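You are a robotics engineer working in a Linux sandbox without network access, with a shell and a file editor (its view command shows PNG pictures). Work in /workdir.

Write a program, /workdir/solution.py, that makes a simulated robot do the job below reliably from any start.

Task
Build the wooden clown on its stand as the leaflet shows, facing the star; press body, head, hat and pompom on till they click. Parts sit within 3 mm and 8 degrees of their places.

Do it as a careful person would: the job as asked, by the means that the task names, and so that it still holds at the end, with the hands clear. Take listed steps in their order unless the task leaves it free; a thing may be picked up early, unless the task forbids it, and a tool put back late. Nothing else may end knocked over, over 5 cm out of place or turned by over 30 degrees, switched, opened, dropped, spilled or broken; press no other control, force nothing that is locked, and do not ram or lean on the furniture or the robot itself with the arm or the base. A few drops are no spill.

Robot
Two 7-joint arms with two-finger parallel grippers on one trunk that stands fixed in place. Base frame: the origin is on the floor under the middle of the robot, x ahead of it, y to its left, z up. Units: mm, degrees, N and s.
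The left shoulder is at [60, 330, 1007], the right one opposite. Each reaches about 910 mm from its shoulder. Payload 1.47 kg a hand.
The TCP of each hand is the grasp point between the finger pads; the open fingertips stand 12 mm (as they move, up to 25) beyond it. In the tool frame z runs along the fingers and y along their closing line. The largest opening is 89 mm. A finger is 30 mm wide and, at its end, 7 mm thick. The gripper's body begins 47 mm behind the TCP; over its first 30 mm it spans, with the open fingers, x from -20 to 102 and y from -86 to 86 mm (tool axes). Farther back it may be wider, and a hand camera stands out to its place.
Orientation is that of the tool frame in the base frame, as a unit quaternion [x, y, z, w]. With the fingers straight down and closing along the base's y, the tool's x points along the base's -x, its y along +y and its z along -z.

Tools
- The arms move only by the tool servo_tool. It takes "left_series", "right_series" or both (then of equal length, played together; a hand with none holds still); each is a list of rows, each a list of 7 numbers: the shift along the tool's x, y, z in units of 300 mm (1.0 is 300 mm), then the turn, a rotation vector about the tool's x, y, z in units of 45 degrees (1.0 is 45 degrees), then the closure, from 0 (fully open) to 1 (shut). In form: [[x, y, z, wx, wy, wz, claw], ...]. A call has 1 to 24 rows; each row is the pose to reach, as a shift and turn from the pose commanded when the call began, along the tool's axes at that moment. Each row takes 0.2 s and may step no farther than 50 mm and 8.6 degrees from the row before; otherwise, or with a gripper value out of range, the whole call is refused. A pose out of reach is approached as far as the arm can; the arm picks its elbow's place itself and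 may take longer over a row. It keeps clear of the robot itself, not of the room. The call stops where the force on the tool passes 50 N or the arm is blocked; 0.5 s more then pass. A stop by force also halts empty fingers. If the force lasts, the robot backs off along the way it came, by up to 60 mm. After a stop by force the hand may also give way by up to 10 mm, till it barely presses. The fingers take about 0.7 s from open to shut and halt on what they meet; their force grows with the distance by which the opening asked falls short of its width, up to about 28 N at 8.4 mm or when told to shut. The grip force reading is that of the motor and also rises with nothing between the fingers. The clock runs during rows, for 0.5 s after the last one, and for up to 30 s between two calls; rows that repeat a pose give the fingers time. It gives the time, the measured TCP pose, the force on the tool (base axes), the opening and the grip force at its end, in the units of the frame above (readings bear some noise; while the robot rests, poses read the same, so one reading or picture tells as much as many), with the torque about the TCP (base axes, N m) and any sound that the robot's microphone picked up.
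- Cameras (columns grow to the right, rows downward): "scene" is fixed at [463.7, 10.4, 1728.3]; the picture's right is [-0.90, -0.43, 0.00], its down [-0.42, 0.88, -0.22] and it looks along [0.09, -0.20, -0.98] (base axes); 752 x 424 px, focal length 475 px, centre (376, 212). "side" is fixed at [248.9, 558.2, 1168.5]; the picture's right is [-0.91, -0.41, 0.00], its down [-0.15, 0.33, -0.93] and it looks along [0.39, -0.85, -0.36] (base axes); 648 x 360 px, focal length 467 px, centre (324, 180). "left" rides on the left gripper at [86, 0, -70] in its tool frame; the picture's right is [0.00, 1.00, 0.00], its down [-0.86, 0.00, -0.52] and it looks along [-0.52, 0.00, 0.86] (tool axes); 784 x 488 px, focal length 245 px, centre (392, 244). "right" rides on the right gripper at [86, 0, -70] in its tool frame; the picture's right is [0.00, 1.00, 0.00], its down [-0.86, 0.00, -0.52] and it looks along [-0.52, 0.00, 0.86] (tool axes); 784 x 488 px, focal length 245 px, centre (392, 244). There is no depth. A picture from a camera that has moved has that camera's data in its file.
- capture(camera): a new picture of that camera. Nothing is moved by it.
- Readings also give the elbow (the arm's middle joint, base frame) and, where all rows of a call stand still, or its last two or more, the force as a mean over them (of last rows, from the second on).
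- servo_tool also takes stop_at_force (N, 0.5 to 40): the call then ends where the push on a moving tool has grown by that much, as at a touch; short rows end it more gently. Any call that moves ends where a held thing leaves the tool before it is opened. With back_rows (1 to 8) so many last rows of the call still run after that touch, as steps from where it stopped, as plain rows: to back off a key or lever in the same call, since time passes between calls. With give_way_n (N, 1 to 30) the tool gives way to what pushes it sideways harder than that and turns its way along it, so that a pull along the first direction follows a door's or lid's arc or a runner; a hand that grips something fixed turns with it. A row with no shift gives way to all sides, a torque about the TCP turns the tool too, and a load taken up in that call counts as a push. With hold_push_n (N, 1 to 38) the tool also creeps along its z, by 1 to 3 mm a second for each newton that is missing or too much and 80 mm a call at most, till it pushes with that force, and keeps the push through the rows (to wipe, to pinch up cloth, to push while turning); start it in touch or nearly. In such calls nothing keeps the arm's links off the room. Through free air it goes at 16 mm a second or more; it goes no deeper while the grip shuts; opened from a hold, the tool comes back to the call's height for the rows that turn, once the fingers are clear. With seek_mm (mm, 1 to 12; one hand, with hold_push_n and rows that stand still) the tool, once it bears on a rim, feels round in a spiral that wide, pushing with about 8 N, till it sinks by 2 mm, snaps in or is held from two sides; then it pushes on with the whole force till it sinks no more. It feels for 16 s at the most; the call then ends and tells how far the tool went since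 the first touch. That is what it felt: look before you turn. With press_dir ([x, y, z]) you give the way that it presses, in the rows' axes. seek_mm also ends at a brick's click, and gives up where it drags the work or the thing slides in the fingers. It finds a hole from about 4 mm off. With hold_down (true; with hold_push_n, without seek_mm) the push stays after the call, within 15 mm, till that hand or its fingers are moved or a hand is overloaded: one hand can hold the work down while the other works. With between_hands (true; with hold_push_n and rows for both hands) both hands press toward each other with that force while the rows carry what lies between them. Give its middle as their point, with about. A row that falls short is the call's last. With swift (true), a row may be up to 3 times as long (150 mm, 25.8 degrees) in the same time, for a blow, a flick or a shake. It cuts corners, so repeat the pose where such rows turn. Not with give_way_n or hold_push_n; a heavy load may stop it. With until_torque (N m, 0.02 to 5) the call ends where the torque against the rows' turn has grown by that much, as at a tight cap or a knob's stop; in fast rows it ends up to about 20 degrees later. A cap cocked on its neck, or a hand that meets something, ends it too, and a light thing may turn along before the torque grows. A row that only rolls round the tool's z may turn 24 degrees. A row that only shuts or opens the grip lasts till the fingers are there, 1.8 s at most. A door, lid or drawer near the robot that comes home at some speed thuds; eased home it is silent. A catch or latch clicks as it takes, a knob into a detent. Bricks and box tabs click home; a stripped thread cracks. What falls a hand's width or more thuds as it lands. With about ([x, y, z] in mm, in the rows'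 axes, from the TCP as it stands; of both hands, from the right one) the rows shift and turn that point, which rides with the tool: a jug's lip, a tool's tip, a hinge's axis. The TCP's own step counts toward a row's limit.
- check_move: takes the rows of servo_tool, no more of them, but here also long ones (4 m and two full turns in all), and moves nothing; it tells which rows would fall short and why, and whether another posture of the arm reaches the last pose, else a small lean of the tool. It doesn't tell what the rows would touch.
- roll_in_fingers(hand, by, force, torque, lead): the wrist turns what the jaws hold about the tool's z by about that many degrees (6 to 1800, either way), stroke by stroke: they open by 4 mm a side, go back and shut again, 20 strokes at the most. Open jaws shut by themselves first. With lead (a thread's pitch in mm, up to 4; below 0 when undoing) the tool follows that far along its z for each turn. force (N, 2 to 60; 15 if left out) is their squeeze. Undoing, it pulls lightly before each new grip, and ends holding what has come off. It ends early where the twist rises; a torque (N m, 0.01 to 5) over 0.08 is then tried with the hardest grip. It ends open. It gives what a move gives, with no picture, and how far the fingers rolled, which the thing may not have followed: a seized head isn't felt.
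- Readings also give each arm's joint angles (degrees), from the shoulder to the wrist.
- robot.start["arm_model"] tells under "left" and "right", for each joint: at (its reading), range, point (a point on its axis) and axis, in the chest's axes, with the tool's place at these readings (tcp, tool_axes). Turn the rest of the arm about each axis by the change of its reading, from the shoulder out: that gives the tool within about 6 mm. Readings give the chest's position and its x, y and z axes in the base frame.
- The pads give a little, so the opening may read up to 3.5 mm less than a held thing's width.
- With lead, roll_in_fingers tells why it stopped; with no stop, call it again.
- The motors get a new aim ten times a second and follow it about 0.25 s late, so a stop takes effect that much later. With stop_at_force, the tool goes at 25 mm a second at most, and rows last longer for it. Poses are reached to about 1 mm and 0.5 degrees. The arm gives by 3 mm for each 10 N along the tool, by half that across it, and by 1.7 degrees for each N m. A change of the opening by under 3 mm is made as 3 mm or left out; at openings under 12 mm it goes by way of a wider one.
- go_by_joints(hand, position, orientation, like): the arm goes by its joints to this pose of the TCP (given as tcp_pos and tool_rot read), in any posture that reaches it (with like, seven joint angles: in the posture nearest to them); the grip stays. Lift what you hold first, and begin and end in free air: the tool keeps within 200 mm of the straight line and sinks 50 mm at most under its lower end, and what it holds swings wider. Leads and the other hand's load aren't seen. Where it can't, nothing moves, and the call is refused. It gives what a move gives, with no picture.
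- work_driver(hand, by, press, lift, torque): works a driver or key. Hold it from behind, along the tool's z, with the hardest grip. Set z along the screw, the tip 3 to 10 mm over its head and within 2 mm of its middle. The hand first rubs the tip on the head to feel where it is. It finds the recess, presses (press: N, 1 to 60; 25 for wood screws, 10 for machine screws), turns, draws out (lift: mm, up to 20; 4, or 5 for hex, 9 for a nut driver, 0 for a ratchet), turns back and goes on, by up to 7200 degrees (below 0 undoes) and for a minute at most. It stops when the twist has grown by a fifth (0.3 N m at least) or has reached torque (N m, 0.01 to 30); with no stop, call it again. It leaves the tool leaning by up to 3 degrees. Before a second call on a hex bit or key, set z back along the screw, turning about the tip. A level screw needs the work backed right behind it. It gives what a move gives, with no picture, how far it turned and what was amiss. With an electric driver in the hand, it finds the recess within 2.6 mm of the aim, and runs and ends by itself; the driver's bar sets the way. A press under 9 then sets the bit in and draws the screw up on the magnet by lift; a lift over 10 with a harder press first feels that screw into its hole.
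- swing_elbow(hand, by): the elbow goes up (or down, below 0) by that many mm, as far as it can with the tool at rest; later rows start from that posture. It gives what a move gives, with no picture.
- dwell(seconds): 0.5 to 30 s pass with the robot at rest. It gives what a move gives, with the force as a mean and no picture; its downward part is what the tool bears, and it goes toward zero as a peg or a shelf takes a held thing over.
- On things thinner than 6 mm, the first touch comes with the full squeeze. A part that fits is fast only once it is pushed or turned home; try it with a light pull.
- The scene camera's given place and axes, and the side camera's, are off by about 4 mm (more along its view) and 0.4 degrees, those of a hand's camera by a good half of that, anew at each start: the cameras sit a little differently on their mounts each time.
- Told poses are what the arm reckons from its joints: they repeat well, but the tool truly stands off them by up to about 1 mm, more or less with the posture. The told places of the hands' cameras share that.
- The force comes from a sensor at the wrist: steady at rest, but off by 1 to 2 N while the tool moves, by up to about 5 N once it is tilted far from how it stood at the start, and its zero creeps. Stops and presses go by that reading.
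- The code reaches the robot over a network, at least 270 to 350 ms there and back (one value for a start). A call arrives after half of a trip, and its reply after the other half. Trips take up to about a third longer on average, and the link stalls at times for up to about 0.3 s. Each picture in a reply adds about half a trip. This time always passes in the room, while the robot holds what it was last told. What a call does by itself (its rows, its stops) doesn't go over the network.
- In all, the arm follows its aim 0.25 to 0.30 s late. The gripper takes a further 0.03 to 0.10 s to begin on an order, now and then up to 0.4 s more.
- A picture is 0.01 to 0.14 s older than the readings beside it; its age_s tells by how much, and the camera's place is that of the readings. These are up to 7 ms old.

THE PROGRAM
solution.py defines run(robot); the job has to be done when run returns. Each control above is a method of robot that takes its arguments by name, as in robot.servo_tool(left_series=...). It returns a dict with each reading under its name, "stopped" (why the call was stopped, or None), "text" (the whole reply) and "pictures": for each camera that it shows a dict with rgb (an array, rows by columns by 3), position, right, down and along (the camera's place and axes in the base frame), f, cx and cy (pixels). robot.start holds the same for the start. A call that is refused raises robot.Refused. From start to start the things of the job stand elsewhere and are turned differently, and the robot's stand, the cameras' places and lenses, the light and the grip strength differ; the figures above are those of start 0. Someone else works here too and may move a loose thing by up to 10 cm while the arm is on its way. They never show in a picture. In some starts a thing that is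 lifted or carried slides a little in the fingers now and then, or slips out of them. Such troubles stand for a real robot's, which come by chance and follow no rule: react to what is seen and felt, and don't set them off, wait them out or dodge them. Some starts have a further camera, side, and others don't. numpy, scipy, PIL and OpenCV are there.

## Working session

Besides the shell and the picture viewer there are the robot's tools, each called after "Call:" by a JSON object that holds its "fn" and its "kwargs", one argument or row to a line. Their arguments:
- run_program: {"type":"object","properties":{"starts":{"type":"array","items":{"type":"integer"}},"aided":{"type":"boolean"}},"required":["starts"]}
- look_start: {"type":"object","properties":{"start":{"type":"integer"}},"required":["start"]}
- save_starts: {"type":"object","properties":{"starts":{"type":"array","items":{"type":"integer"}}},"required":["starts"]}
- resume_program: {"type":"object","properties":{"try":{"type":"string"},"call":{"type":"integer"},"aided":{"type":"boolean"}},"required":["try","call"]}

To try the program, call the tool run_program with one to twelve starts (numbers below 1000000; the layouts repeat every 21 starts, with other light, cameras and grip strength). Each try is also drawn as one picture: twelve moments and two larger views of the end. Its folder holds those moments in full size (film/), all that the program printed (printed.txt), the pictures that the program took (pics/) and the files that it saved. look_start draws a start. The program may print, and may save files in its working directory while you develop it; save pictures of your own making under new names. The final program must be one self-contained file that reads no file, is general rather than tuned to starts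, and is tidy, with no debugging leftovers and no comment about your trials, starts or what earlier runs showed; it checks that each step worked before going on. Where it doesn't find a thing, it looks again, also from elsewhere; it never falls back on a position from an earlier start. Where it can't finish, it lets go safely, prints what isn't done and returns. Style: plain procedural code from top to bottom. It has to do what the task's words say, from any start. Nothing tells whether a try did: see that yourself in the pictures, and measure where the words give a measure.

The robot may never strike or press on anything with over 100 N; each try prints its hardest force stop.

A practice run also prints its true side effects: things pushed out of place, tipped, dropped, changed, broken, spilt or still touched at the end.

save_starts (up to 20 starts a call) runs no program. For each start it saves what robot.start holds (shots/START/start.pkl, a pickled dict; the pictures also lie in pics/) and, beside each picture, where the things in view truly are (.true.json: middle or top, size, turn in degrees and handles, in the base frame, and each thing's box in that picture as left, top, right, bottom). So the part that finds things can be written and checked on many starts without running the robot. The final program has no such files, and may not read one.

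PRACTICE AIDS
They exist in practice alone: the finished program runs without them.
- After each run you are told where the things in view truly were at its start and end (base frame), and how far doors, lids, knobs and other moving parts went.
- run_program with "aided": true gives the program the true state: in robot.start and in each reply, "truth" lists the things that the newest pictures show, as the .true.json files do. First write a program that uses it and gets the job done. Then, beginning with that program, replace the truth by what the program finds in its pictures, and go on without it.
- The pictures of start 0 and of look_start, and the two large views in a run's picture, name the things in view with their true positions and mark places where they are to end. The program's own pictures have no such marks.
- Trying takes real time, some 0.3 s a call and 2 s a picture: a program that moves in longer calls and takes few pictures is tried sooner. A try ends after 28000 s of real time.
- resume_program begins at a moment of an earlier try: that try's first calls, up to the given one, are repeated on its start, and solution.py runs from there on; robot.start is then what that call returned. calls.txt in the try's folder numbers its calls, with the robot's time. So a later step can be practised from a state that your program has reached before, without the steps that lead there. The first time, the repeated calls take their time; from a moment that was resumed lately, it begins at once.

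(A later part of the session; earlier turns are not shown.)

```bash
cd /workdir && cat src/g_hands.py src/h_job.py; cat dev.py; ls runs; ls /tmp/*.py
```

```text
# ---------------------------------------------------------------- keeping track of things

def name_of(thing):
    return thing['kind']


def the(kind):
    return next(thing for thing in THINGS if thing['kind'] == kind)


def placed_things():
    return [thing for thing in THINGS if 'seat' in thing]


def nearest_hands(spot):
    return sorted(HANDS, key=lambda hand: length(spot - ARMS[hand]['pivots'][0]))


def views_of(spot, slopes, hand=None, things=()):
    """Close pictures of a spot from several sides, each at its own angle from straight down."""
    pictures = []
    for hand in [hand] if hand else nearest_hands(spot):
        if ARMS[hand]['load'] is None and len(pictures) < len(slopes):
            park(OTHER[hand])
            for i, slope in list(enumerate(slopes))[len(pictures):]:
                azimuth = heading(spot - ARMS[hand]['pivots'][0]) + (-45, 45, 0)[i % 3]
                try:
                    pictures.append(watch(hand, spot, aim(azimuth, slope)[:, 2], things, pictures))
                except NoWay:
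                    break
    return pictures


def still_there(thing, pictures, anchor):
    """Fits a thing to new pictures, if it is about where it was; else it counts as lost."""
    pose = thing['pose']
    axes, shifts, turns = leeway_at_rest(thing)
    leeway = (axes, np.minimum(shifts, (4, 4, 0.4)), np.minimum(turns, (1.5, 1.5, 6)))
    refine(pictures, thing, known_things(thing), anchor=anchor, leeway=leeway)
    moved = length(centre_of(thing) - centre_of(dict(thing, pose=pose)))
    log('still there?', thing['kind'], 'score %.2f support %.2f moved' % (thing['score'], thing['support']), centre_of(thing) - centre_of(dict(thing, pose=pose)), to_vector(thing['pose'][:3, :3] @ pose[:3, :3].T), truth_error(thing))  # DEV
    if thing['score'] < 0.6 * SURE[thing['kind']] or moved > 8:
        thing.update(pose=pose, lost=True)
    elif thing['kind'] == 'stand':
        move_stand(pose)
    return not thing.get('lost')


def move_stand(former):
    """Carries the placed parts along with the stand."""
    for thing in placed_things():
        thing['pose'] = the('stand')['pose'] @ invert(former) @ thing['pose']


def inspect(part):
    """Looks closely at how a part lies."""
    pictures = views_of(centre_of(part), (55, 55), things=[part])
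    if pictures:
        around = known_things(part)
        rival = look_for(pictures, part['kind'], around, centre_of(part), 25, tumbled=True)
        best = max([refine(pictures, dict(part), around)] + [rival] * bool(rival), key=lambda thing: thing['score'])
        best = best_spin(pictures, best, around, MODELS[part['kind']]['rests'])
        part.update(pose=best['pose'], lost=best['score'] < SURE[part['kind']] - 0.3, inspected=True)
        log('inspected', part['kind'], 'score %.2f' % best['score'], truth_error(part))  # DEV


def find_again(thing):
    """Looks for a lost thing: near where it was, then all over the table."""
    kind, former = thing['kind'], thing['pose']
    spot = centre_of(thing) * [1, 1, 0] + (ROOM['top'] + 10) * UP
    for wide in (False, True):
        pictures = sweep(HANDS) if wide else views_of(spot + 70 * UP, (25, 25, 10))
        around = [other for other in known_things(thing) if kind != 'stand' or 'seat' not in other]
        for tumbled in (False, True) if thing.get('fallen') or wide else (False,):
            find = look_for(pictures, kind, around, spot, np.inf if wide else 180, tumbled and kind != 'stand', 10)
            if find and find['score'] > SURE[kind] - 0.1 - 0.15 * tumbled:
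                log('found again', kind, centre_of(find), 'score %.2f' % find['score'], truth_error(find))  # DEV
                thing.update(pose=find['pose'], lost=False, inspected=False)
                near = length(ROOM['clutter'] - centre_of(thing)) < MODELS[kind]['radius'] + 8
                ROOM['clutter'] = ROOM['clutter'][~near]
                return move_stand(former) if kind == 'stand' else None
    raise Setback('the %s is nowhere to be seen' % kind)


def measure_hold(hand, pictures, things=(), leeways=()):
    """Fits the held part, and some other things with it, and notes how it sits in the hand."""
    arm = ARMS[hand]
    part = arm['load']
    leeway = (arm['pose'][:3, :3], (3, 0.5, 3), (4, 10, 4))
    fit(pictures, [part, *things], [leeway, *leeways], known_things(part, *things), (10, 6, 4, 3, 2, 2), hand)
    change = invert(arm['pose']) @ part['pose'] @ invert(arm['grip'])  # DEV
    log('hold', part['kind'], 'support %.2f' % part['support'], 'shift', (invert(arm['pose']) @ part['pose'] - arm['grip'])[:3] @ np.r_[MODELS[part['kind']]['middle'], 1], 'turn', to_vector(change[:3, :3]), 'spread', part['spread'].round(2).tolist(), truth_error(part), [(t['kind'], round(t['support'], 2), truth_error(t)) for t in things])  # DEV
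    arm['grip'] = invert(arm['pose']) @ part['pose']


# ---------------------------------------------------------------- handling

def go_to(hand, pose, posture):
    joints, reached = inverse(hand, pose, posture, 14)
    if not reached[0]:
        raise Setback('the %s arm does not reach' % hand)
    travel(hand, joints[0])


def feel_to(hand, goal, force=6.0, stride=5.0):
    """Moves the tool straight to a pose, or till it touches; tells how far it stays short."""
    for _ in range(3):
        before = ARMS[hand]['force']
        reply = glide(hand, [goal], stride, stop_at_force=force)
        if not reply['stopped'] or length(ARMS[hand]['force'] - before) > 0.4 * force:
            break
    return length(ARMS[hand]['pose'][:3, 3] - goal[:3, 3])


def take_hold(hand, part, tool, width):
    """Comes in along the fingers and grips."""
    arm = ARMS[hand]
    start = arm['pose']
    glide(hand, [backed(tool, BACK_OFF - 12)])
    short = feel_to(hand, tool)
    if 1.0 < short < 4:
        glide(hand, [shifted(arm['pose'], UP)])
    if short < 4:
        set_opening(hand, 0)
        if width - 14 < arm['opening'] < width + 5 and arm['opening'] > 2:
            across = arm['pose'][:3, 1]
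            part['pose'] = shifted(part['pose'], across * (across @ (arm['pose'] - tool)[:3, 3]))
            arm.update(load=part, grip=invert(arm['pose']) @ part['pose'], width=width)
            return
        set_opening(hand, width + PLAY)
    glide(hand, [start])
    part['misses'] = part.get('misses', 0) + 1
    raise Setback('the %s hand got no hold of the %s' % (hand, part['kind']))


def let_go(hand):
    """Opens the fingers a little and backs off along them."""
    arm = ARMS[hand]
    arm['load'] = None
    set_opening(hand, min(max(arm['width'], arm['opening']) + PLAY, FULL_OPENING))
    glide(hand, [backed(arm['pose'], BACK_OFF)], 10)


def roomy_opening(tool, width, obstacles):
    """The widest useful opening that leaves the fingers as much room as a narrow one."""
    openings = [min(width + extra, FULL_OPENING) for extra in (PLAY, 14, 22)]
    gaps = [min(hand_gap(np.array([tool, backed(tool, 20)]), opening, obstacles, 5).min(),
                room_gap(apply(tool, hand_points(opening))).min() + 3) for opening in openings]
    return [opening for opening, gap in zip(openings, gaps) if gap >= min(gaps[0], 4)][-1]


def pick(part, move):
    hand, former = move['hand'], part['pose']
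    tool = move['place'] @ move['grip']
    park(OTHER[hand])
    set_opening(hand, roomy_opening(tool, move['width'], obstacles_besides(part)))
    go_to(hand, backed(tool, BACK_OFF), move['posture'])
    if not still_there(part, [snapshot(hand)], hand):
        raise Setback('the %s is not where it was' % part['kind'])
    change = part['pose'] @ invert(former)
    pads = backed(tool, 5 - fingertip(move['width']))[:3, 3]
    swing = turn('Z', 0 if part['kind'] in ROUND else to_vector(change[:3, :3])[2])
    tool = frame(apply(change, pads[None])[0] * [1, 1, 0] + pads * UP, swing) @ shifted(tool, -pads)
    take_hold(hand, part, tool, move['width'])
    way = part['pose'][:3, 2] if part['kind'] == 'balloon' and part['pose'][2, 2] > 0.9 else UP
    glide(hand, [shifted(ARMS[hand]['pose'], LIFT * way)], 8)
    measure_hold(hand, [snapshot(hand)])


def set_down(part, move):
    hand = move['hand']
    arm = ARMS[hand]
    park(OTHER[hand])
    go_to(hand, shifted(move['place'] @ move['grip'], LIFT * UP), move['posture'])
    measure_hold(hand, [snapshot(hand)])
    tool = move['place'] @ invert(arm['grip'])
    tool = shifted(tool, max(0, 1 - room_gap(apply(tool, hand_points(arm['opening']))).min()) * UP)
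    glide(hand, [shifted(tool, 15 * UP)])
    feel_to(hand, shifted(tool, -1 * UP), 4)
    let_go(hand)
    part.update(pose=move['place'], inspected=False, fallen=True)
    still_there(part, [snapshot(hand)], hand)


def meeting_place(part, move):
    """A pose of the part, low over a free stretch of table, at which both hands can hold it; with their postures."""
    taker, giver = move['hand'], OTHER[move['hand']]
    grips = {giver: invert(ARMS[giver]['grip']), taker: move['grip']}
    widths = {giver: ARMS[giver]['width'], taker: move['width']}
    across = unit(grips['right'][:3, 2] - grips['left'][:3, 2])
    count, obstacles = 1500, obstacles_besides(part)
    axes = (from_vector(RNG.normal(0, 22, (count, 3)) * [1, 0, 1]) @ turn('Y', RNG.uniform(0, 360, count))
            @ Rotation.align_vectors([0, 1, 0], across)[0].as_matrix())
    spots = RNG.uniform((ROOM['front'] + 50, -300, 60), (700, 150, 230), (count, 3)) + ROOM['top'] * UP
    places = frame(spots - axes @ MODELS[part['kind']]['middle'], axes)
    flat = obstacles[thin_out(obstacles * [1, 1, 0], 12), :2]
    costs = ((spots[:, 2] - ROOM['top']) / 50 + np.maximum(0, 600 - spots[:, 0]) / 40
             + np.maximum(0, 60 - length(spots[:, None, :2] - flat).min(1)) / 30)
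    live, postures = np.arange(count), {hand: np.zeros((count, 7)) for hand in HANDS}
    for hand in HANDS:
        tools = places[live] @ grips[hand]
        cost, postures[hand][live] = rate(hand, tools, np.full(len(live), widths[hand]), obstacles, 0, alone=True)
        costs[live] += cost + np.where(hand_gap(tools, widths[hand], obstacles, 30) > 25, 0, np.inf)
        live = live[np.isfinite(costs[live])]
    if len(live):
        live = live[arm_gaps('right', postures['right'][live], obstacles, postures['left'][live]) > 15]
    if not len(live):
        raise Setback('the hands find no place to meet')
    best = live[costs[live].argmin()]
    log('meeting', spots[best], 'cost %.1f' % costs[best], len(live), 'tools', [(places[best] @ grips[h])[:3, 2] for h in HANDS])  # DEV
    return places[best], {hand: postures[hand][best] for hand in HANDS}


def pass_over(part, move):
    taker, giver = move['hand'], OTHER[move['hand']]
    place, postures = meeting_place(part, move)
    park(taker)
    travel(giver, postures[giver])
    fingers = apply(invert(ARMS[giver]['grip']), hand_points(ARMS[giver]['width'] + PLAY))
    set_opening(taker, roomy_opening(place @ move['grip'], move['width'], apply(place, fingers)))
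    go_to(taker, backed(part['pose'] @ move['grip'], BACK_OFF), postures[taker])
    pictures = [snapshot(hand) for hand in HANDS]
    measure_hold(giver, pictures)
    fingers = apply(invert(ARMS[giver]['grip']), hand_points(ARMS[giver]['width'] + PLAY))
    if hand_gap(move['grip'][None], ARMS[taker]['opening'], fingers, 5)[0] < 1:
        raise Setback('the %s has slid in the fingers' % part['kind'])
    seen = refine(pictures, dict(part), known_things(part), (3, 2, 2), taker, (np.eye(3), (3, 3, 3), (1, 1, 1)))
    log('taker sees', centre_of(seen) - centre_of(part))  # DEV
    ARMS[giver]['load'] = None
    try:
        part['pose'] = seen['pose']
        take_hold(taker, part, seen['pose'] @ move['grip'], move['width'])
    except Setback:
        ARMS[giver]['load'] = part
        raise
    let_go(giver)
    measure_hold(taker, [snapshot(hand) for hand in HANDS])


def line_up(part, carrier, move, goal, entry):
    """Looks from the holding hand and from two sides with the other one; gives the tool's pose at the seat."""
    hand, stand = move['hand'], the('stand')
    arm, other = ARMS[hand], OTHER[hand]
    tip = (stand['pose'] @ goal)[:3, 3] + entry * UP
    pictures = []
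    for side in (-35, 35):
        azimuth = heading(tip - ARMS[other]['pivots'][0]) + side
        try:
            pictures.append(watch(other, tip + 5 * UP, aim(azimuth, 70)[:, 2], [part, carrier], pictures))
        except NoWay:
            break
    pictures.append(snapshot(hand))
    things = [stand] + [carrier] * (carrier is not stand)
    leeways = [(np.eye(3), (2, 2, 0.3), (0.05, 0.05, 2)), (np.eye(3), (1.5, 1.5, 1), (0.7, 0.7, 2))]
    former, anchor = stand['pose'], carrier['pose']
    measure_hold(hand, pictures, things, leeways[:len(things)])
    fitted = carrier['pose']
    move_stand(former)
    carrier['pose'] = fitted
    place = stand['pose'] @ goal
    if carrier is not stand:
        nominal = stand['pose'] @ carrier['seat']
        place = shifted(place, (apply(fitted @ invert(nominal), tip[None])[0] - tip) * [1, 1, 0])
    if part['kind'] in ROUND:
        spin = to_vector(part['pose'][:3, :3] @ place[:3, :3].T)[2]
        place = place @ frame(rotation=turn('Z', spin))
    return place @ invert(arm['grip'])


def mount(part, move, seats, entry, carrier):
    hand, stand = move['hand'], the('stand')
    arm = ARMS[hand]
    aimed = invert(stand['pose']) @ move['place']
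    seat = min(seats, key=lambda seat: length((seat - aimed)[:2, 3]))
    drop = aimed[2, 3] - seat[2, 3]
    goal = shifted(aimed, -drop * UP)
    park(OTHER[hand])
    go_to(hand, shifted(move['place'] @ move['grip'], (entry - drop + HOVER) * UP), move['posture'])
    former = stand['pose']
    if not still_there(stand, [snapshot(hand)], hand):
        raise Setback('the stand is not where it was')
    tool = line_up(part, carrier, move, goal, entry)
    above = shifted(tool, (entry + 4) * UP)
    glide(hand, [shifted(tool, (entry + 9) * UP), above], 10)
    for _ in range(2):
        if length((arm['pose'] - above)[:2, 3]) > 0.35:
            glide(hand, [above])
    DEV['tag'] = 'above'; snapshot(OTHER[hand]); log('above', truth_error(part), truth_error(carrier))  # DEV
    short = feel_to(hand, shifted(tool, drop * UP), 6, 4)
    log('descended', part['kind'], 'short %.1f of' % short, entry - drop, 'F', arm['force'])  # DEV
    if short > entry - drop - 4:
        glide(hand, [shifted(tool, (entry + HOVER) * UP)], 10)
        raise Setback('the %s missed its peg' % part['kind'])
    if part['kind'] in CLICKING:
        press(hand)
    let_go(hand)
    part.update(pose=stand['pose'] @ goal, seat=seat)
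    DEV['tag'] = 'placed'  # DEV
    pictures = [snapshot(hand), snapshot(OTHER[hand])]
    former = stand['pose']
    fit(pictures, [part, stand], [(np.eye(3), (1, 1, 3), (2, 2, 5)), (np.eye(3), (3, 3, 0.3), (0.05, 0.05, 3))], known_things(part, stand), anchor=hand)
    off = invert(stand['pose'] @ goal) @ part['pose']
    log('placed', part['kind'], 'support %.2f' % part['support'], 'off', off[:3, 3], to_vector(off[:3, :3]), truth_error(part), 'stand moved', (stand['pose'] - former)[:3, 3], 'TRUE', true_seat(part))  # DEV
    fitted = part['pose']
    move_stand(former)
    part['pose'] = fitted


def press(hand):
    arm = ARMS[hand]
    for _ in range(14):
        way = arm['pose'][:3, 2]
        reply = glide(hand, [shifted(arm['pose'], -1.5 * UP + 1.5 * way * (way @ -UP))], stop_at_force=30)
        if 'click' in reply['text'] or arm['force'][2] > 42:
            break
    glide(hand, [shifted(arm['pose'], 0.1 * arm['force'][2] * UP)])
# ---------------------------------------------------------------- the job

HOVER = 14.0       # so high over its peg a part is lined up
LIFT = 35.0        # so high a part is raised before it is carried off
LOOSE = ('shoe', 'frill', 'bead', 'ruff', 'hair', 'balloon')
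CLICKING = ('body', 'head', 'hat', 'pompom')
STEPS = (          # the leaflet: a part, its seats on the stand (x, y, z, turn), how far its peg goes in, whose peg it is
    ('shoe', ((-15, 0, 14, 0), (15, 0, 14, 0)), 60, 'stand'),
    ('frill', ((-15, 0, 27, 0), (15, 0, 27, 0)), 47, 'stand'),
    ('bead', ((-15, 0, 35, 0), (15, 0, 35, 0)), 39, 'stand'),
    ('body', ((0, 0, 59, 0),), 15, 'stand'),
    ('arm', ((-19, 0, 99, 180), (19, 0, 99, 0)), 9, 'body'),
    ('ruff', ((0, 0, 112, 0),), 23, 'body'),
    ('head', ((0, 0, 120, 0),), 15, 'body'),
    ('hair', ((0, 0, 160, 0),), 20, 'head'),
    ('hat', ((0, 0, 168, 0),), 12, 'head'),
    ('pompom', ((0, 0, 194, 0),), 7, 'hat'),
    ('balloon', ((42, 28, 2, 0),), 12, 'stand'))


def fit_part(kind, seats, entry, carrier):
    """Brings one more part of a kind to one of the free seats."""
    stand = the('stand')
    loose = [thing for thing in THINGS if thing['kind'] == kind and 'seat' not in thing]
    if not loose:
        loose = [dict(kind=kind, pose=frame((650, -150, ROOM['top'])), lost=True)]
        THINGS.extend(loose)
    part = min(loose, key=lambda thing: (bool(thing.get('lost')), thing.get('misses', 0)))
    part = next((ARMS[hand]['load'] for hand in HANDS if ARMS[hand]['load'] is not None), part)
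    for _ in range(8):
        held = any(ARMS[hand]['load'] is part for hand in HANDS)
        for thing in (stand, part):
            if thing.get('lost'):
                find_again(thing)
        if not held and (kind in ('arm', 'head') or part.get('fallen')) and not part.get('inspected'):
            inspect(part)
            continue
        move = next_move(part, [stand['pose'] @ seat for seat in seats], entry)
        DEV['tag'] = kind + ' ' + move['action']; log('==', DEV['tag'], move['hand'], 'tilt %.0f' % angle_between((move.get('place', np.eye(4)) @ move['grip'])[:3, 2], -UP), 'width', move['width'])  # DEV
        if move['action'] == 'mount':
            return mount(part, move, seats, entry, the(carrier))
        {'pick': pick, 'set down': set_down, 'pass': pass_over}[move['action']](part, move)
    raise Setback('the %s does not get nearer to its place' % kind)


def run(robot):
    LINK['robot'] = robot
    build_models()
    build_colour_table()
    load_arms(robot.start)
    survey(robot.start)
    for kind, spots, entry, carrier in STEPS:
        for attempt in range(len(spots) + 3):
            taken = [thing['seat'][:3, 3] for thing in placed_things() if thing['kind'] == kind]
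            seats = [frame(spot[:3], turn('Z', spot[3])) for spot in spots if all(spot[0] != at[0] for at in taken)]
            if not seats:
                break
            try:
                fit_part(kind, seats, entry, carrier)
            except Setback as setback:
                log('SETBACK', setback)  # DEV
                print(setback)
        else:
            print('not done:', kind)
            return
    for hand in HANDS:
        park(hand)
import sys,glob,json,pickle,time,os
for m in sorted(glob.glob('/workdir/src/*.py')): exec(compile(open(m).read(),m,'exec'))
from PIL import Image
DEV['out']=sys.stdout
np.set_printoptions(precision=2,suppress=True,linewidth=220)
KIND={'doll stand':'stand','clown shoe':'shoe','ankle frill':'frill','striped leg bead':'bead','clown body':'body','clown arm':'arm','neck ruff':'ruff','clown head':'head','yarn hair ring':'hair','clown hat':'hat','pompom':'pompom','wooden balloon':'balloon'}
build_models(); build_colour_table(); ROOM['top']=740.
def sheet(ims,cols,out='/tmp/a.png'):
    h,w=ims[0].shape[:2]
    W=np.zeros((h*((len(ims)+cols-1)//cols),w*cols,3),np.uint8)
    for k,i in enumerate(ims): W[(k//cols)*h:(k//cols+1)*h,(k%cols)*w:(k%cols+1)*w]=i
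    Image.fromarray(W).save(out)
def show(pic,things,around=(),half=None,size=360,ctr=None,label=''):
    P=centre_of(things[0]) if ctr is None else ctr
    half=half or MODELS[things[0]['kind']]['radius']*1.25+3
    uv,d=project(pic,P); r=half*pic['f']/d; k=size/2/r
    A=np.array([[1/k,0,uv[0]-r-.5+.5/k],[0,1/k,uv[1]-r-.5+.5/k]])
    im=np.clip(cv2.warpAffine(pic['rgb']*[1.05,1.15,1.2],A,(size,size),flags=cv2.INTER_CUBIC|cv2.WARP_INVERSE_MAP),0,255).astype(np.uint8)
    for t in things:
        line=outline(pic,MODELS[t['kind']]['pieces'],t['pose'],bodies_in(pic,[o for o in [*things,*around] if o is not t]))
        if line is None: continue
        off,fitn=find_edges(pic,line,2)
        for p,n,o,f in zip(line['pixels'],line['normals'],off*line['coarse'],fitn):
            a=(p-uv+r)*k; b=(p+n*o-uv+r)*k
            cv2.circle(im,(int(a[0]),int(a[1])),1,(255,0,255),-1)
            if f>0.12: cv2.line(im,(int(a[0]),int(a[1])),(int(b[0]),int(b[1])),(0,255,0),1)
    if label: cv2.putText(im,label,(3,14),0,0.45,(0,0,0),3); cv2.putText(im,label,(3,14),0,0.45,(255,255,255),1)
    return im
def classes(pic):
    pal=np.array([(90,120,140),(255,255,255),(20,20,20),(255,0,0),(0,60,255),(255,255,0),(200,130,60),(0,220,100)],float)
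    P=MODELS['colours'][pic['index']]
    im=P@pal+(1-P.sum(2,keepdims=True))*[255,0,255]
    im[~pic['clear']]*=0.6
    return im.clip(0,255).astype(np.uint8)
def oldpic(f,h='right',corr=None,table=None):
    c=json.load(open(f.replace('.png','.json')))
    T=frame(c['position'],Rotation.from_matrix(np.array([c['right'],c['down'],c['along']]).T).as_matrix())
    hands=[]
    for k in HANDS:
        tool=T@invert(CAMERA_MOUNT) if k==h else frame(c[k+'_tcp_pos'],Rotation.from_quat(c[k+'_tool_rot']).as_matrix())
        hands.append((hand_pieces(c[k+'_width'])[:10 if k==h else 99],tool))
    p=dict(raw=np.array(Image.open(f).convert('RGB')),pose=T if corr is None else T@corr,f=c['f'],centre=np.array([c['cx'],c['cy']],float),hand=h,hands=hands,doubt=0.4,truth=c.get('truth',[]),name=f)
    develop(p,table_colour([p]) if table is None else table)
    return p
def loadpic(f,table=None):
    s=pickle.load(open(f.replace('.png','.pkl'),'rb'))
    p=dict(raw=np.array(Image.open(f.replace('.pkl','.png')).convert('RGB')),told=s['told'],pose=s['pose'],f=s['f'],centre=s['centre'],hand=s['hand'],doubt=0.4,truth=s['truth'],name=f,state=s,
      hands=[(hand_pieces(s['arms'][h]['opening'])[:10 if h==s['hand'] else None],s['arms'][h]['pose']) for h in HANDS])
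    if table is None: table=s['arms'][s['hand']]['table']
    if table is not None: develop(p,table)
    return p
def loadsurvey(run,cal=True):
    n=int(run.split('start')[-1])%21
    load_arms(pickle.load(open(f'/workdir/shots/{n%20}/start.pkl','rb')))
    ps=[loadpic(f) for f in sorted(glob.glob(f'/workdir/runs/{run}/p0*.png'))[:12]]
    ROOM.update(top=740.0, front=490.0, wall=-480.0, leaflet=([0],[845.0]), clutter=np.zeros((0, 3)))
    for h in HANDS: ARMS[h]['table']=table_colour([p for p in ps if p['hand']==h])
    for p in ps: develop(p,ARMS[p['hand']]['table'])
    for h in HANDS: ARMS[h]['mount']=np.eye(4)
    for p in ps: p['pose']=p['told']
    if cal:
        fit(ps,[],[],reaches=(16,10,6,3,2),calibrate=True)
        measure_room(ps)
    truth={}
    for p in ps:
        for t in p['truth'] or []: truth[(t['name'],tuple(t['centre']))]=t
    return ps,[dict(t,kind=KIND[t['name']]) for t in truth.values() if t['name'] in KIND]
RUNS=['007_start2','007_start13','008_start7','008_start8','008_start10','008_start11','008_start14']
def mvec(h): return np.r_[ARMS[h]['mount'][:3,3],to_vector(ARMS[h]['mount'][:3,:3])]
def truepose(t,sign=1):
    R=turn('ZX',t['yaw'],sign*t['tilt']); k=t['kind']
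    return frame(np.array(t['centre'])-R@MODELS[k]['box'],R)
def load12(run,pat):
    ps=[]
    for f in sorted(glob.glob(f'/workdir/runs/{run}_start12/{pat}.png')):
        p=oldpic(f,table=TABLE12); p['told']=p['pose']; p['pose']=p['told']@ARMS['right']['mount']
        p['truth']=[dict(t,kind=KIND[t['name']]) for t in p['truth'] if t['name'] in KIND]
        ps.append(p)
    return ps
def init12():
    global TABLE12
    load_arms(pickle.load(open('/workdir/shots/12/start.pkl','rb')))
    TABLE12=table_colour([oldpic(f) for f in glob.glob('/workdir/runs/004_start12/*_0.png')])
    ps=load12('004','*_0')[:8]
    fit(ps,[],[],reaches=(16,10,6,3,2),calibrate=True)
def loadclose(run):
    """survey + close pictures, things from truth; returns list of scenes (pictures, thing, around)"""
    ps,tr=loadsurvey(run)
    things=[dict(kind=t['kind'],pose=truepose(t),truth=t) for t in tr]
    for f in sorted(glob.glob(f'/workdir/runs/{run}/p0*.png'))[12:]:
        p=loadpic(f); p['pose']=p['told']@ARMS[p['hand']]['mount']; ps.append(p)
    for t in things:
        t['pics']=[p for p in ps if any(x['name']==t['truth']['name'] and x['centre']==t['truth']['centre'] for x in p['truth']) and within(p,project(p,centre_of(t))[0],10) and project(p,centre_of(t))[1]<230]
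        t['pics'].sort(key=lambda p:(p['state']['tag']!=t['kind'],project(p,centre_of(t))[1]))
    return ps,things
def boxc(t): return apply(t['pose'],MODELS[t['kind']]['box'][None])[0]
def restore(run,name):
    """state at a picture"""
    n=int(run.split('start')[-1])%21
    load_arms(pickle.load(open(f'/workdir/shots/{n%20}/start.pkl','rb')))
    s=pickle.load(open(f'/workdir/runs/{run}/{name}.pkl','rb'))
    ROOM.update(s['room'],clutter=np.zeros((0,3))); THINGS[:]=[dict(t) for t in s['things']]
    for h in HANDS:
        ARMS[h].update({k:v for k,v in s['arms'][h].items() if v is not None}); ARMS[h]['parked']=inverse(h,PARKING[h])[0][0]
        ARMS[h]['load']=None if s['loads'][h] is None else THINGS[s['loads'][h]]
        ARMS[h].setdefault('width',ARMS[h]['opening'])
    DEV['truth']=s['truth']
    return s
def pics(run,*ns): return [loadpic(f'/workdir/runs/{run}/p{n:03d}.png') for n in ns]
002_start0
003_start0
004_start12
005_start12
006_start12
007_start13
007_start2
008_start10
008_start11
008_start14
008_start7
008_start8
009_start0
009_start7
010_start12
011_start12
/tmp/c1.py
/tmp/c2.py
/tmp/h1.py
/tmp/l.py
/tmp/leaf.py
/tmp/t1.py
/tmp/t2.py
/tmp/t3.py
/tmp/t4.py
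/tmp/t5.py
/tmp/t6.py
/tmp/t7.py
/tmp/t8.py
/tmp/t9.py
/tmp/tp.py
/tmp/tq.py
/tmp/v1.py
/tmp/v2.py
/tmp/x1.py
```

View /workdir/start0/pics/000_scene.png

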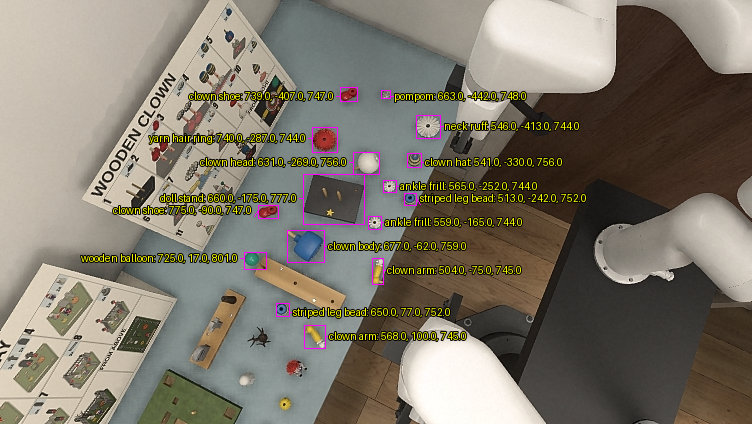

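```bash
cd /workdir && grep -v -E "\] (hop|picture|  candidate|glide)" runs/010_start12/log.txt | cut -c1-230 | sed -n 1,140p
```

```text
[91|31] room 490.0 -588.0 856.0 clutter 6160 found 17 [('rack', 2.0), ('stand', 1.52), ('balloon', 1.95), ('body', 1.64), ('head', 1.65), ('ruff', 1.72), ('hair', 1.95), ('hat', 1.35), ('shoe', 1.83), ('shoe', 1.75), ('arm', 1.74)
[91|33] plan shoe right total 2.5 first 1.1 then mount grips 432 30
[91|33] == shoe pick right tilt 30 width 40.5
[127|33] still there? shoe score 1.59 support 0.88 moved [-0.8  0.4  0. ] [ 0.  -0.   0.1] <err [-0.4  1.3 -0.7] tilt 0/0 yaw 0>
[135|33] hold shoe support 0.90 shift [ 0.7 -0.1 -0.6] turn [ 0.3 -2.6  0.2] spread [0.32, 0.33, 0.73, 1.71, 1.6, 0.75] <err [0.1 0.8 0.1] tilt 3/0 yaw 0> []
[135|33] plan shoe right total 1.8 first 0.0 then mount grips 433 1
[135|33] == shoe mount right tilt 33 width 40.5
[143|34] still there? stand score 1.25 support 0.90 moved [-0.5  0.5  0. ] [ 0.  0. -0.] <err [-0.2  1.2 -0.4] tilt 0/0 yaw 0>
[160|36] hold shoe support 0.78 shift [-0.5  0.   0.6] turn [-0.3  2.7 -0.9] spread [0.27, 0.31, 0.3, 0.67, 0.43, 0.66] <err [ 0.2  1.4 -0.3] tilt 3/3 yaw 1> [('stand', np.float64(0.95), '<err [-0.2  1.1 -0.2] tilt 0/0 yaw 0>')]
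[162|36] above <err [-0.1  1.5 -0.5] tilt 0/1 yaw 1> <err [-0.2  1.1 -0.2] tilt 0/0 yaw 0>
[167|36] descended shoe short 0.9 of 60.000000000000114 F [-0.2  0.2  0.6]
[171|36] placed shoe support 0.82 off [ 0.3 -0.3  0.5] [0.5 0.6 0.9] <err [-0.4  1.3 -0.1] tilt 1/0 yaw 1> stand moved [ 0.2 -0.3  0.1] TRUE [-14. -10.  21.] size [23.0, 41.0, 13.0] tilt 0 yaw 0
[171|48] plan shoe right total 10.6 first 1.1 then set down grips 432 130
[171|48] == shoe pick right tilt 30 width 20.7
[204|48] still there? shoe score 1.52 support 0.81 moved [-0.7  0.6 -0. ] [-0.   0.  -1.4] <err [ 0.   1.4 -0.8] tilt 0/0 yaw -1>
[212|49] hold shoe support 0.91 shift [0.4 0.1 0.1] turn [-1.3 -2.3 -0.3] spread [0.34, 0.3, 0.71, 2.27, 2.23, 0.84] <err [-0.8  1.6  0.2] tilt 3/0 yaw 0> []
[212|60] plan shoe right total 14.6 first 0.0 then pass grips 433 129
[212|60] == shoe pass left tilt 60 width 22.4
[212|63] meeting [616.5 103.  843.9] cost 2.8 153 tools [array([-0.1,  0.9, -0.4]), array([-0.4, -0.4, -0.8])]
[242|64] hold shoe support 0.91 shift [ 0.9  0.2 -0.8] turn [0.4 2.1 0.2] spread [0.36, 0.36, 0.7, 1.3, 1.63, 0.98] <err [-0.6  1.6  0.9] tilt 40/41 yaw 0> []
[242|64] SETBACK the shoe has slid in the fingers
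[242|76] plan shoe right total 17.6 first 0.0 then pass grips 433 133
[242|76] == shoe pass left tilt 60 width 22.4
[242|79] meeting [591.4  77.8 829.8] cost 4.3 144 tools [array([-0.1,  0.8, -0.5]), array([ 0.1, -0.5, -0.8])]
[271|79] hold shoe support 0.86 shift [-0.6 -0.   0.6] turn [-0.3 -1.   0. ] spread [0.26, 0.33, 0.55, 1.6, 1.73, 0.81] <err [-0.7  1.1 -0.2] tilt 27/28 yaw -0> []
[271|79] taker sees [ 0.1  0.1 -0. ]
[281|80] hold shoe support 0.87 shift [ 0.9 -0.1 -0.1] turn [ 0.5  2.2 -0.5] spread [0.28, 0.77, 0.34, 0.61, 1.49, 0.81] <err [0.3 1.5 0.2] tilt 29/28 yaw 0> []
[281|91] plan shoe left total 18.6 first 0.0 then pass grips 433 121
[281|91] == shoe pass right tilt 120 width 20.7
[281|94] meeting [598.4 -34.7 907.4] cost 8.7 75 tools [array([-0.1,  1. ,  0.1]), array([ 0. , -1. , -0.1])]
[318|95] hold shoe support 0.83 shift [-1.   0.1  0.6] turn [-0.1  1.5 -0.3] spread [0.79, 1.04, 0.72, 1.16, 1.46, 1.0] <err [ 0.1  0.3 -0.8] tilt 120/119 yaw -0> []
[318|95] taker sees [-0.8 -0.2 -0.2]
[329|95] hold shoe support 0.88 shift [-0.8 -0.1  0.6] turn [ 0.8 -0.8 -0.5] spread [0.63, 0.94, 0.59, 1.33, 1.24, 1.09] <err [0.3 1.8 0.5] tilt 121/119 yaw -2> []
[329|106] plan shoe right total 10.6 first 0.0 then pass grips 433 129
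[329|106] == shoe pass left tilt 30 width 22.4
[329|109] meeting [ 633.5 -137.5  850.9] cost 4.0 94 tools [array([-0.3,  0.9, -0.2]), array([ 0.1, -1. , -0.2])]
[366|110] hold shoe support 0.86 shift [ 0.2  0.2 -0.6] turn [-1.2 -1.1  0. ] spread [0.42, 0.45, 0.61, 0.86, 0.83, 1.38] <err [-0.1  0.7  1.2] tilt 50/50 yaw 0> []
[366|110] taker sees [ 0.6 -0.  -0.5]
[377|110] hold shoe support 0.86 shift [ 0.5 -0.  -0.4] turn [0.5 1.2 0.1] spread [0.27, 0.4, 0.4, 1.11, 0.7, 1.3] <err [ 0.3  1.4 -0. ] tilt 51/50 yaw 0> []
[377|111] plan shoe left total 2.4 first 0.0 then mount grips 433 1
[377|111] == shoe mount left tilt 29 width 22.4
[395|111] still there? stand score 1.29 support 0.92 moved [ 0.6 -0.9 -0. ] [ 0.  -0.   0.2] <err [ 0.5 -0.  -0.1] tilt 0/0 yaw 0>
[395|112] hold shoe support 0.85 shift [ 1.8 -0.1 -2.7] turn [2.9 7.9 0.7] spread [0.31, 0.27, 0.67, 2.06, 1.14, 1.0] <err [1.  0.7 3.5] tilt 8/1 yaw 1> [('stand', np.float64(0.93), '<err [ 0.6 -0.1 -0.1] tilt 0/0 yaw 0>')]
[398|112] above <err [1.5 0.9 3.7] tilt 0/8 yaw 1> <err [ 0.6 -0.1 -0.1] tilt 0/0 yaw 0>
[402|112] descended shoe short 0.5 of 38.00000037473001 F [0.1 0.8 0. ]
[405|112] placed shoe support 0.87 off [0.4 0.1 1.5] [ 0.3  0.  11.2] <err [0.9 0.3 0.9] tilt 0/0 yaw -1> stand moved [-0.8 -0.3 -0.1] TRUE [17.2 -9.7 21. ] size [23.0, 41.0, 13.0] tilt 0 yaw 13
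[405|115] plan frill right total 1.8 first 1.3 then mount grips 78 12
[405|115] == frill pick right tilt 60 width 25.8
[421|115] still there? frill score 1.36 support 0.79 moved [-0.4  0.7 -0. ] [-0.   0.   0.2] <err [-0.3  1.8 -0.1] tilt 0/0 yaw 0>
[429|115] hold frill support 0.79 shift [ 1.7 -0.  -1.1] turn [ 0.  -3.3 -0.1] spread [0.59, 0.31, 1.81, 3.16, 3.41, 3.81] <err [-1.6  0.9  2.2] tilt 3/0 yaw 0> []
[429|115] plan frill right total 1.1 first 0.0 then mount grips 79 1
[429|115] == frill mount right tilt 63 width 25.8
[432|116] refused right [ 98.3  40.7 -64.4 127.8  45.9 -13.3   7.2] [ 41.7  27.2 -23.4 120.4  63.1  16.6 -53.8] it found no way there; nothing moved
[477|116] SETBACK the right arm does not arrive
[477|116] plan frill right total 1.1 first 0.0 then mount grips 79 1
[477|116] == frill mount right tilt 63 width 25.8
[480|116] still there? stand score 1.10 support 0.85 moved [-0.8  0.5  0. ] [ 0.  -0.  -0.1] <err [-0.1  1.  -0.2] tilt 0/0 yaw 0>
[494|117] hold frill support 0.70 shift [-0.4 -0.   1.2] turn [0.7 9.3 1.3] spread [0.29, 0.31, 0.34, 1.25, 1.72, 3.74] <err [-0.1  1.3  1.4] tilt 9/3 yaw 0> [('stand', np.float64(0.94), '<err [ 0.3  0.9 -0.2] tilt 0/0 yaw 1>')]
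[499|118] above <err [0.8 1.2 1.1] tilt 0/7 yaw 0> <err [ 0.3  0.9 -0.2] tilt 0/0 yaw 1>
[503|118] descended frill short 2.5 of 47.0 F [-0.9 -0.3  3.4]
[506|118] placed frill support 0.86 off [ 0.3  0.6 -0.4] [-0.7  0.4 -0.2] <err [-0.   0.9 -0.2] tilt 1/0 yaw 0> stand moved [ 0.1 -0.2 -0. ] TRUE [15.  1. 31.] size [26.0, 26.0, 8.0] tilt 0 yaw 92
[506|119] plan frill right total 1.8 first 1.2 then mount grips 78 12
[506|119] == frill pick right tilt 15 width 25.8
[524|119] still there? frill score 1.31 support 0.84 moved [-0.1  0.6 -0. ] [ 0.  -0.   0.2] <err [-0.1  1.3 -0. ] tilt 0/0 yaw 0>
[532|120] hold frill support 0.58 shift [ 0.6 -0.  -0.1] turn [-0.3  0.9  0.1] spread [1.06, 0.85, 1.94, 3.85, 3.92, 3.94] <err [ 0.1  0.9 -0.1] tilt 1/0 yaw 0> []
[532|120] plan frill right total 0.4 first 0.0 then mount grips 79 1
[532|120] == frill mount right tilt 14 width 25.8
[541|120] still there? stand score 1.33 support 0.93 moved [0.1 0.2 0. ] [-0.   0.   0.1] <err [ 0.4  0.9 -0.2] tilt 0/0 yaw -0>
[562|122] hold frill support 0.69 shift [-0.5  0.   0.5] turn [-0.3  0.3  0.6] spread [0.32, 0.4, 0.36, 1.56, 2.02, 3.89] <err [-0.4  1.3  0.3] tilt 0/1 yaw 0> [('stand', np.float64(0.97), '<err [ 0.5  0.8 -0.3] tilt 0/0 yaw -0>')
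[565|122] above <err [ 0.5  1.2 -0.8] tilt 0/1 yaw 0> <err [ 0.5  0.8 -0.3] tilt 0/0 yaw -0>
[570|122] descended frill short 0.7 of 47.0 F [-0.2  0.   2.2]
[574|122] placed frill support 0.89 off [ 0.4  0.8 -0.9] [-0.5  0.7 -0. ] <err [ 0.3  0.5 -0.8] tilt 1/0 yaw 0> stand moved [-0.1  0.2 -0.1] TRUE [-15.   -0.3  31. ] size [26.0, 26.0, 8.0] tilt 0 yaw -6
[574|125] plan bead right total 1.2 first 0.7 then mount grips 104 14
[574|125] == bead pick right tilt 15 width 25.6
[594|125] still there? bead score 1.35 support 0.68 moved [-0.3  0.1 -0. ] [-0.  -0.  -0.4] <err [-0.   0.4 -0.3] tilt 0/0 yaw 0>
[602|126] hold bead support 0.71 shift [ 0.1 -0.  -0.1] turn [0.1 0.3 0.2] spread [0.33, 0.56, 0.77, 1.44, 1.55, 3.39] <err [-0.7  0.6  0. ] tilt 0/0 yaw 0> []
[602|126] plan bead right total 0.5 first 0.0 then mount grips 105 1
[602|126] == bead mount right tilt 15 width 25.6
[614|126] still there? stand score 1.30 support 0.90 moved [ 0.3 -0.3  0. ] [ 0.   0.  -0.1] <err [-0.3  0.7 -0.3] tilt 0/0 yaw 1>
[634|128] hold bead support 0.82 shift [ 0.  -0.1  0.1] turn [0.2 0.3 0.2] spread [0.27, 0.33, 0.27, 0.44, 0.6, 3.01] <err [ 0.4  1.3 -0.1] tilt 0/0 yaw 0> [('stand', np.float64(0.88), '<err [-0.4  0.6 -0.3] tilt 0/0 yaw 1>')]
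[639|128] above <err [ 0.2  0.2 -0.5] tilt 0/1 yaw 0> <err [-0.4  0.6 -0.3] tilt 0/0 yaw 1>
[642|128] descended bead short 0.4 of 39.0 F [ 0.2 -0.1  0.6]
[646|129] placed bead support 0.81 off [-0.  -0.3 -0. ] [-0.1 -0.1  0.2] <err [-0.3  1.  -0.1] tilt 0/0 yaw 0> stand moved [-0.4  0.6  0. ] TRUE [-15.   -0.3  47. ] size [26.0, 26.0, 24.0] tilt 0 yaw -159
[646|130] plan bead right total 1.2 first 0.7 then mount grips 104 14
[646|130] == bead pick right tilt 15 width 25.6
[669|130] still there? bead score 1.24 support 0.64 moved [-0.6  0.6 -0. ] [-0.   0.  -0.5] <err [-0.7  0.6 -0.2] tilt 0/0 yaw 0>
[677|131] hold bead support 0.71 shift [ 0.3 -0.1 -0.4] turn [ 0.2 -0.4  0.2] spread [0.42, 0.49, 0.72, 1.46, 1.51, 3.34] <err [-0.7  1.3  0.3] tilt 0/0 yaw 0> []
[677|131] plan bead right total 0.6 first 0.0 then mount grips 105 1
[677|131] == bead mount right tilt 15 width 25.6
[686|131] still there? stand score 1.23 support 0.90 moved [-0.1 -0.   0. ] [-0.  -0.   0.1] <err [-0.9  1.1 -0.3] tilt 0/0 yaw 1>
[702|132] hold bead support 0.80 shift [-0.1 -0.1  0.3] turn [-0.1  0.3  0.3] spread [0.27, 0.35, 0.28, 0.61, 0.86, 3.16] <err [-0.1  1.3 -0.2] tilt 0/0 yaw 0> [('stand', np.float64(0.91), '<err [-0.8  0.8 -0.3] tilt 0/0 yaw 1>')]
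[707|132] above <err [ 0.1  0.6 -0.1] tilt 1/1 yaw 0> <err [-0.8  0.8 -0.3] tilt 0/0 yaw 1>
[711|132] descended bead short 0.4 of 39.0 F [-0.1 -0.1  0.2]
[714|133] placed bead support 0.79 off [-0.4 -0.3 -0.2] [-0.5 -0.3  0.2] <err [-0.3  1.4 -0.2] tilt 1/0 yaw 0> stand moved [-0.2  0.1 -0. ] TRUE [15.   0.3 47. ] size [26.0, 26.0, 24.0] tilt 0 yaw -60
[714|139] plan body right total 9.6 first 0.8 then set down grips 378 129
[714|139] == body pick right tilt 60 width 58.4
[743|140] still there? body score 1.67 support 0.96 moved [-0.3  0.4 -0.1] [-0.1 -0.5 -0.1] <err [ 0.2  0.6 -0.6] tilt 90/90 yaw -0>
[750|140] hold body support 0.15 shift [ 1.2 -0.1  2.9] turn [  5.2 -13.4   1.1] spread [0.69, 0.5, 1.98, 3.35, 3.93, 1.25] <err [-17.1   8.2  38.1] tilt 77/91 yaw 11> []
[750|146] plan body right total 8.4 first 0.0 then set down grips 379 108
[750|146] == body set down right tilt 18 width 58.4
[758|146] SETBACK the body slipped out of the right hand
[770|147] found again body [ 684.9 -466.7  759. ] score 1.70 <err [0.1 0.8 0.1] tilt 90/90 yaw 0>
[785|148] inspected body score 1.57 <err [0.1 0.5 0.3] tilt 90/90 yaw 0>
[785|155] plan body right total 9.7 first 1.9 then set down grips 378 119
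[785|155] == body pick right tilt 31 width 58.4
[807|155] still there? body score 1.47 support 0.94 moved [ 0.3  0.2 -0.2] [0.6 0.2 0.1] <err [0.4 0.7 0.3] tilt 89/90 yaw 0>
[815|155] hold body support 0.84 shift [-0.3  0.1  0.2] turn [ 0.1 -0.1 -0.3] spread [0.4, 0.33, 0.33, 0.28, 0.25, 0.18] <err [0.2 0.7 0.9] tilt 90/90 yaw -0> []
[815|160] plan body right total 7.7 first 0.0 then set down grips 379 114
[815|160] == body set down right tilt 59 width 58.4
[830|161] hold body support 0.88 shift [ 0.1  0.  -0.1] turn [ 0.   0.  -0.1] spread [0.32, 0.27, 0.44, 0.17, 0.21, 0.27] <err [-0.4  1.1  0.4] tilt 0/1 yaw 0> []
[840|161] still there? body score 1.45 support 0.96 moved [-0.7  0.5 -0. ] [-0.  -0.  -0.1] <err [ 0.3  0.5 -0.6] tilt 0/0 yaw -0>
[858|162] inspected body score 1.59 <err [-0.1  0.7  0.3] tilt 0/0 yaw -0>
[858|162] plan body right total 0.4 first 0.4 then mount grips 378 52
[858|162] == body pick right tilt 45 width 37.6
[871|163] still there? body score 1.33 support 0.93 moved [-0.1 -0.3 -0. ] [-0.   0.  -0.1] <err [-0.2  0.4  0.2] tilt 0/0 yaw -0>
[880|163] hold body support 0.82 shift [-0.   0.1  0.5] turn [ 0.1 -0.1 -0.4] spread [0.27, 0.32, 0.48, 0.17, 0.18, 0.31] <err [-0.4  1.6 -0.3] tilt 0/0 yaw 0> []
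[880|163] plan body right total 0.0 first 0.0 then mount grips 379 1
[880|163] == body mount right tilt 45 width 37.6
[892|163] still there? stand score 1.07 support 0.84 moved [0.4 0.3 0. ] [0.  0.  0.1] <err [ 0.4  1.2 -0.2] tilt 0/0 yaw 1>
[911|164] hold body support 0.86 shift [-0.2  0.   0.1] turn [ 0.1 -0.   0.2] spread [0.25, 0.29, 0.26, 0.11, 0.13, 0.26] <err [ 0.   0.8 -0.1] tilt 0/0 yaw 0> [('stand', np.float64(0.84), '<err [ 0.3  0.8 -0.2] tilt 0/0 yaw 0>')]
[914|165] above <err [ 0.3  0.7 -0.3] tilt 0/0 yaw 0> <err [ 0.3  0.8 -0.2] tilt 0/0 yaw 0>
[916|165] descended body short 1.9 of 15.0 F [-0.6 -0.1  2.4]
[938|165] placed body support 0.82 off [-0.1 -0.3  0.7] [ 0.   0.2 -0.1] <err [-0.9  0.3  0.6] tilt 0/0 yaw -0> stand moved [3.2 1.5 0.1] TRUE [ 0.  0. 97.] size [57.0, 38.0, 76.0] tilt 0 yaw 0
[965|166] inspected arm score 1.53 <err [0.4 2.5 1.6] tilt 68/67 yaw 2>
[965|167] plan arm left total 2.1 first 1.0 then mount grips 3444 32
[965|167] == arm pick left tilt 41 width 13.6
[979|168] still there? arm score 1.54 support 0.81 moved [ 0.6 -1.  -0.1] [ 0.2  0.4 -0.4] <err [1.  1.4 1.5] tilt 67/67 yaw 1>
[987|168] hold arm support 0.66 shift [-1.1  0.1  1.6] turn [ 1.1  0.8 -0.6] spread [0.35, 0.31, 1.07, 3.44, 2.91, 0.62] <err [ 0.8  1.2 -0.8] tilt 67/68 yaw 3> []
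[987|168] plan arm left total 1.1 first 0.0 then mount grips 3399 1
[987|168] == arm mount left tilt 73 width 13.6
[987|168] refused left [ 56.1  55.7 -12.   68.8 -38.   56.8 104.5] [ 56.2  48.3 -11.4  67.2 -36.6  63.9  98.5] it found no way there; nothing moved
[992|168] refused left [ 56.3  49.5 -11.7  67.1 -36.4  63.1  99. ] [ 56.3  48.9 -11.6  67.2 -36.5  63.5  98.7] it found no way there; nothing moved
[992|168] refused left [ 56.3  49.5 -11.7  67.1 -36.4  63.1  99. ] [ 56.3  49.2 -11.6  67.1 -36.4  63.3  98.9] it found no way there; nothing moved
[994|168] refused left [ 56.3  49.4 -11.7  67.  -36.4  63.1  98.8] [ 56.3  49.3 -11.7  67.  -36.4  63.2  98.8] it found no way there; nothing moved
[994|168] SETBACK the left arm finds no way: it found no way there; nothing moved
[994|168] plan arm left total 1.1 first 0.0 then mount grips 3399 1
[994|168] == arm mount left tilt 73 width 13.6
[1001|169] still there? stand score 1.24 support 0.87 moved [ 0.4 -0.1 -0. ] [0.  0.  0.1] <err [-0.1  0.2 -0.1] tilt 0/0 yaw 0>
[1018|171] hold arm support 0.56 shift [ 1.   0.2 -1.1] turn [-0.3 -0.1 -3.4] spread [0.54, 0.35, 0.32, 0.69, 2.92, 1.15] <err [ 0.2 -0.3  0.9] tilt 3/4 yaw 0> [('stand', np.float64(0.94), '<err [-0.1  0.4  0. ] tilt 0/0 yaw 0>'),
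[1023|171] above <err [-0.8 -1.   0.3] tilt 0/4 yaw 0> <err [ 0.   0.6 -0.1] tilt 0/0 yaw -1>
```

```bash
cd /workdir && cat /tmp/x1.py; cat runs/011_start12/printed.txt | cut -c1-220 | head -60; cat /tmp/tp.py
```

```text
def run(robot):
    LINK['robot']=robot
    def show(tag,r):
        take_readings(r); a=ARMS['right']; print(tag,'t%.1f'%r['time'],a['pose'][:3,3],a['force'],a['opening'],r['right_grasp_force'],r['stopped'],remarks(r).split(']',1)[-1][:200])
    for h in HANDS: ARMS[h]={}
    show('start',robot.start)
    def mv(d,n,claw=1.0,**k):
        s=ARMS['right']['pose'][:3,:3].T@np.array(d,float)
        show(str(d)+str(k),robot.servo_tool(right_series=[[*(s*min(i+1,n)/n/300),0,0,0,claw] for i in range(n+2)],**k))
    mv((0,0,-4),4); show('dwell',robot.dwell(seconds=2))
    mv((0,0,-4),4); mv((0,0,-4),4); mv((0,0,-4),4)
    mv((0,0,0),1,0.45); show('dwell',robot.dwell(seconds=2))
    mv((0,0,1),1,0.45); mv((0,0,5),2,0.45); mv((0,0,10),2,0.45)
start t915.9 [ 699.4 -151.8  837.8] [-1.1 -0.3  3.1] 37.4 27.6 None 
(0, 0, -4){} t918.1 [ 699.7 -151.8  837.7] [-3.7 -1.1  7.9] 37.4 28.0 None 
dwell t920.9 [ 699.9 -151.7  837.7] [-3.1 -0.9  7.7] 37.4 28.5 None 
(0, 0, -4){} t923.0 [ 700.1 -151.5  837.7] [-4.1 -1.6 13. ] 37.4 27.8 None 
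(0, 0, -4){} t925.2 [ 700.6 -151.3  837.4] [-7.3 -2.5 18.7] 37.4 27.7 None 
(0, 0, -4){} t927.3 [ 700.7 -151.4  835. ] [-7.3 -2.2 21.6] 37.4 27.2 None  | heard: snap
(0, 0, 0){} t930.6 [ 700.5 -151.3  834. ] [-0.1 -0.2 -0.1] 49.3 0.0 None 
dwell t933.5 [ 700.6 -151.3  834.1] [-0.1 -0.2 -0.1] 49.3 0.1 None 
(0, 0, 1){} t935.0 [ 698.9 -151.9  820.2] [-0.1  0.2  0. ] 49.3 0.1 None 
(0, 0, 5){} t936.6 [ 698.8 -151.8  824.7] [ 0.2  0.3 -0.3] 49.3 0.1 None 
(0, 0, 10){} t938.3 [ 699.  -151.5  835.9] [-0.4  0.3 -0.3] 49.3 0.1 None 
exec(open('/workdir/dev.py').read())
DEV['out']=open('/dev/null','w')
def layout(n):
    T={}
    for f in glob.glob(f'/workdir/shots/{n}/pics/*.true.json')+glob.glob(f'/workdir/shots/{n}/*.true.json'):
        d=json.load(open(f)); d=d if isinstance(d,list) else d.get('things',d)
        for t in d: T[(t['name'],tuple(t['centre']))]=t
    load_arms(pickle.load(open(f'/workdir/shots/{n}/start.pkl','rb')))
    THINGS.clear()
    for t in T.values():
        t=dict(t,kind=KIND[t['name']]); p=truepose(t,1 if t['kind']!='arm' else RNG.choice([-1,1]))
        if t['kind']!='balloon' and not (t['kind']=='arm' and t['tilt']<20): p=set_on_table(t['kind'],p[:3,:3],apply(p,MODELS[t['kind']]['middle'][None])[0])
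        THINGS.append(dict(kind=t['kind'],pose=p))
    y=[t for t in THINGS if t['kind']=='balloon'][0]['pose'][1,3]
    THINGS.append(dict(kind='rack',pose=frame((640,y+3,740))))
    ROOM.update(top=740.0, front=490.0, wall=y-600, leaflet=([0],[858.0]), clutter=np.zeros((0,3)))
    for h in HANDS: ARMS[h]['parked']=ARMS[h]['joints']=inverse(h,PARKING[h])[0][0]
def simulate(n):
    layout(n); stand=[t for t in THINGS if t['kind']=='stand'][0]; out=[]; T0=time.process_time()
    for kind,seats,entry,carrier in STEPS:
        seats=[stand['pose']@frame(s[:3],turn('Z',s[3])) for s in seats]
        for part in [t for t in THINGS if t['kind']==kind]:
            s=kind+':'; t0=time.process_time()
            for _ in range(8):
                try: m=next_move(part,seats,entry)
                except Setback as e: s+='FAIL(%s)'%str(e)[:10]; m=None
                for h in HANDS: ARMS[h]['load']=None
                if m is None or m['action']=='mount':
                    k=0 if m is None else np.argmin([length((x-m['place'])[:2,3]) for x in seats])
                    part['pose']=seats.pop(k)
                    if m: 
                        tool=m['place']@m['grip']
                        s+='M%d'%angle_between(tool[:3,2],-UP)+('^%d'%(m['place'][2,3]-part['pose'][2,3]+.5) if m['place'][2,3]-part['pose'][2,3]>1 else '')
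                    break
                if m['action']=='set down': part['pose']=m['place']; s+='_'
                else:
                    ARMS[m['hand']].update(load=part,grip=invert(m['grip']),width=m['width']); s+=('>' if m['action']=='pass' else '')+m['hand'][0].upper()
            out.append(s+('(%.0fs)'%(time.process_time()-t0) if time.process_time()-t0>8 else ''))
    print(n,'%.0fs'%(time.process_time()-T0),' '.join(out),flush=True)
if __name__=='__main__':
    for n in sys.argv[1].split(','): simulate(int(n))
```

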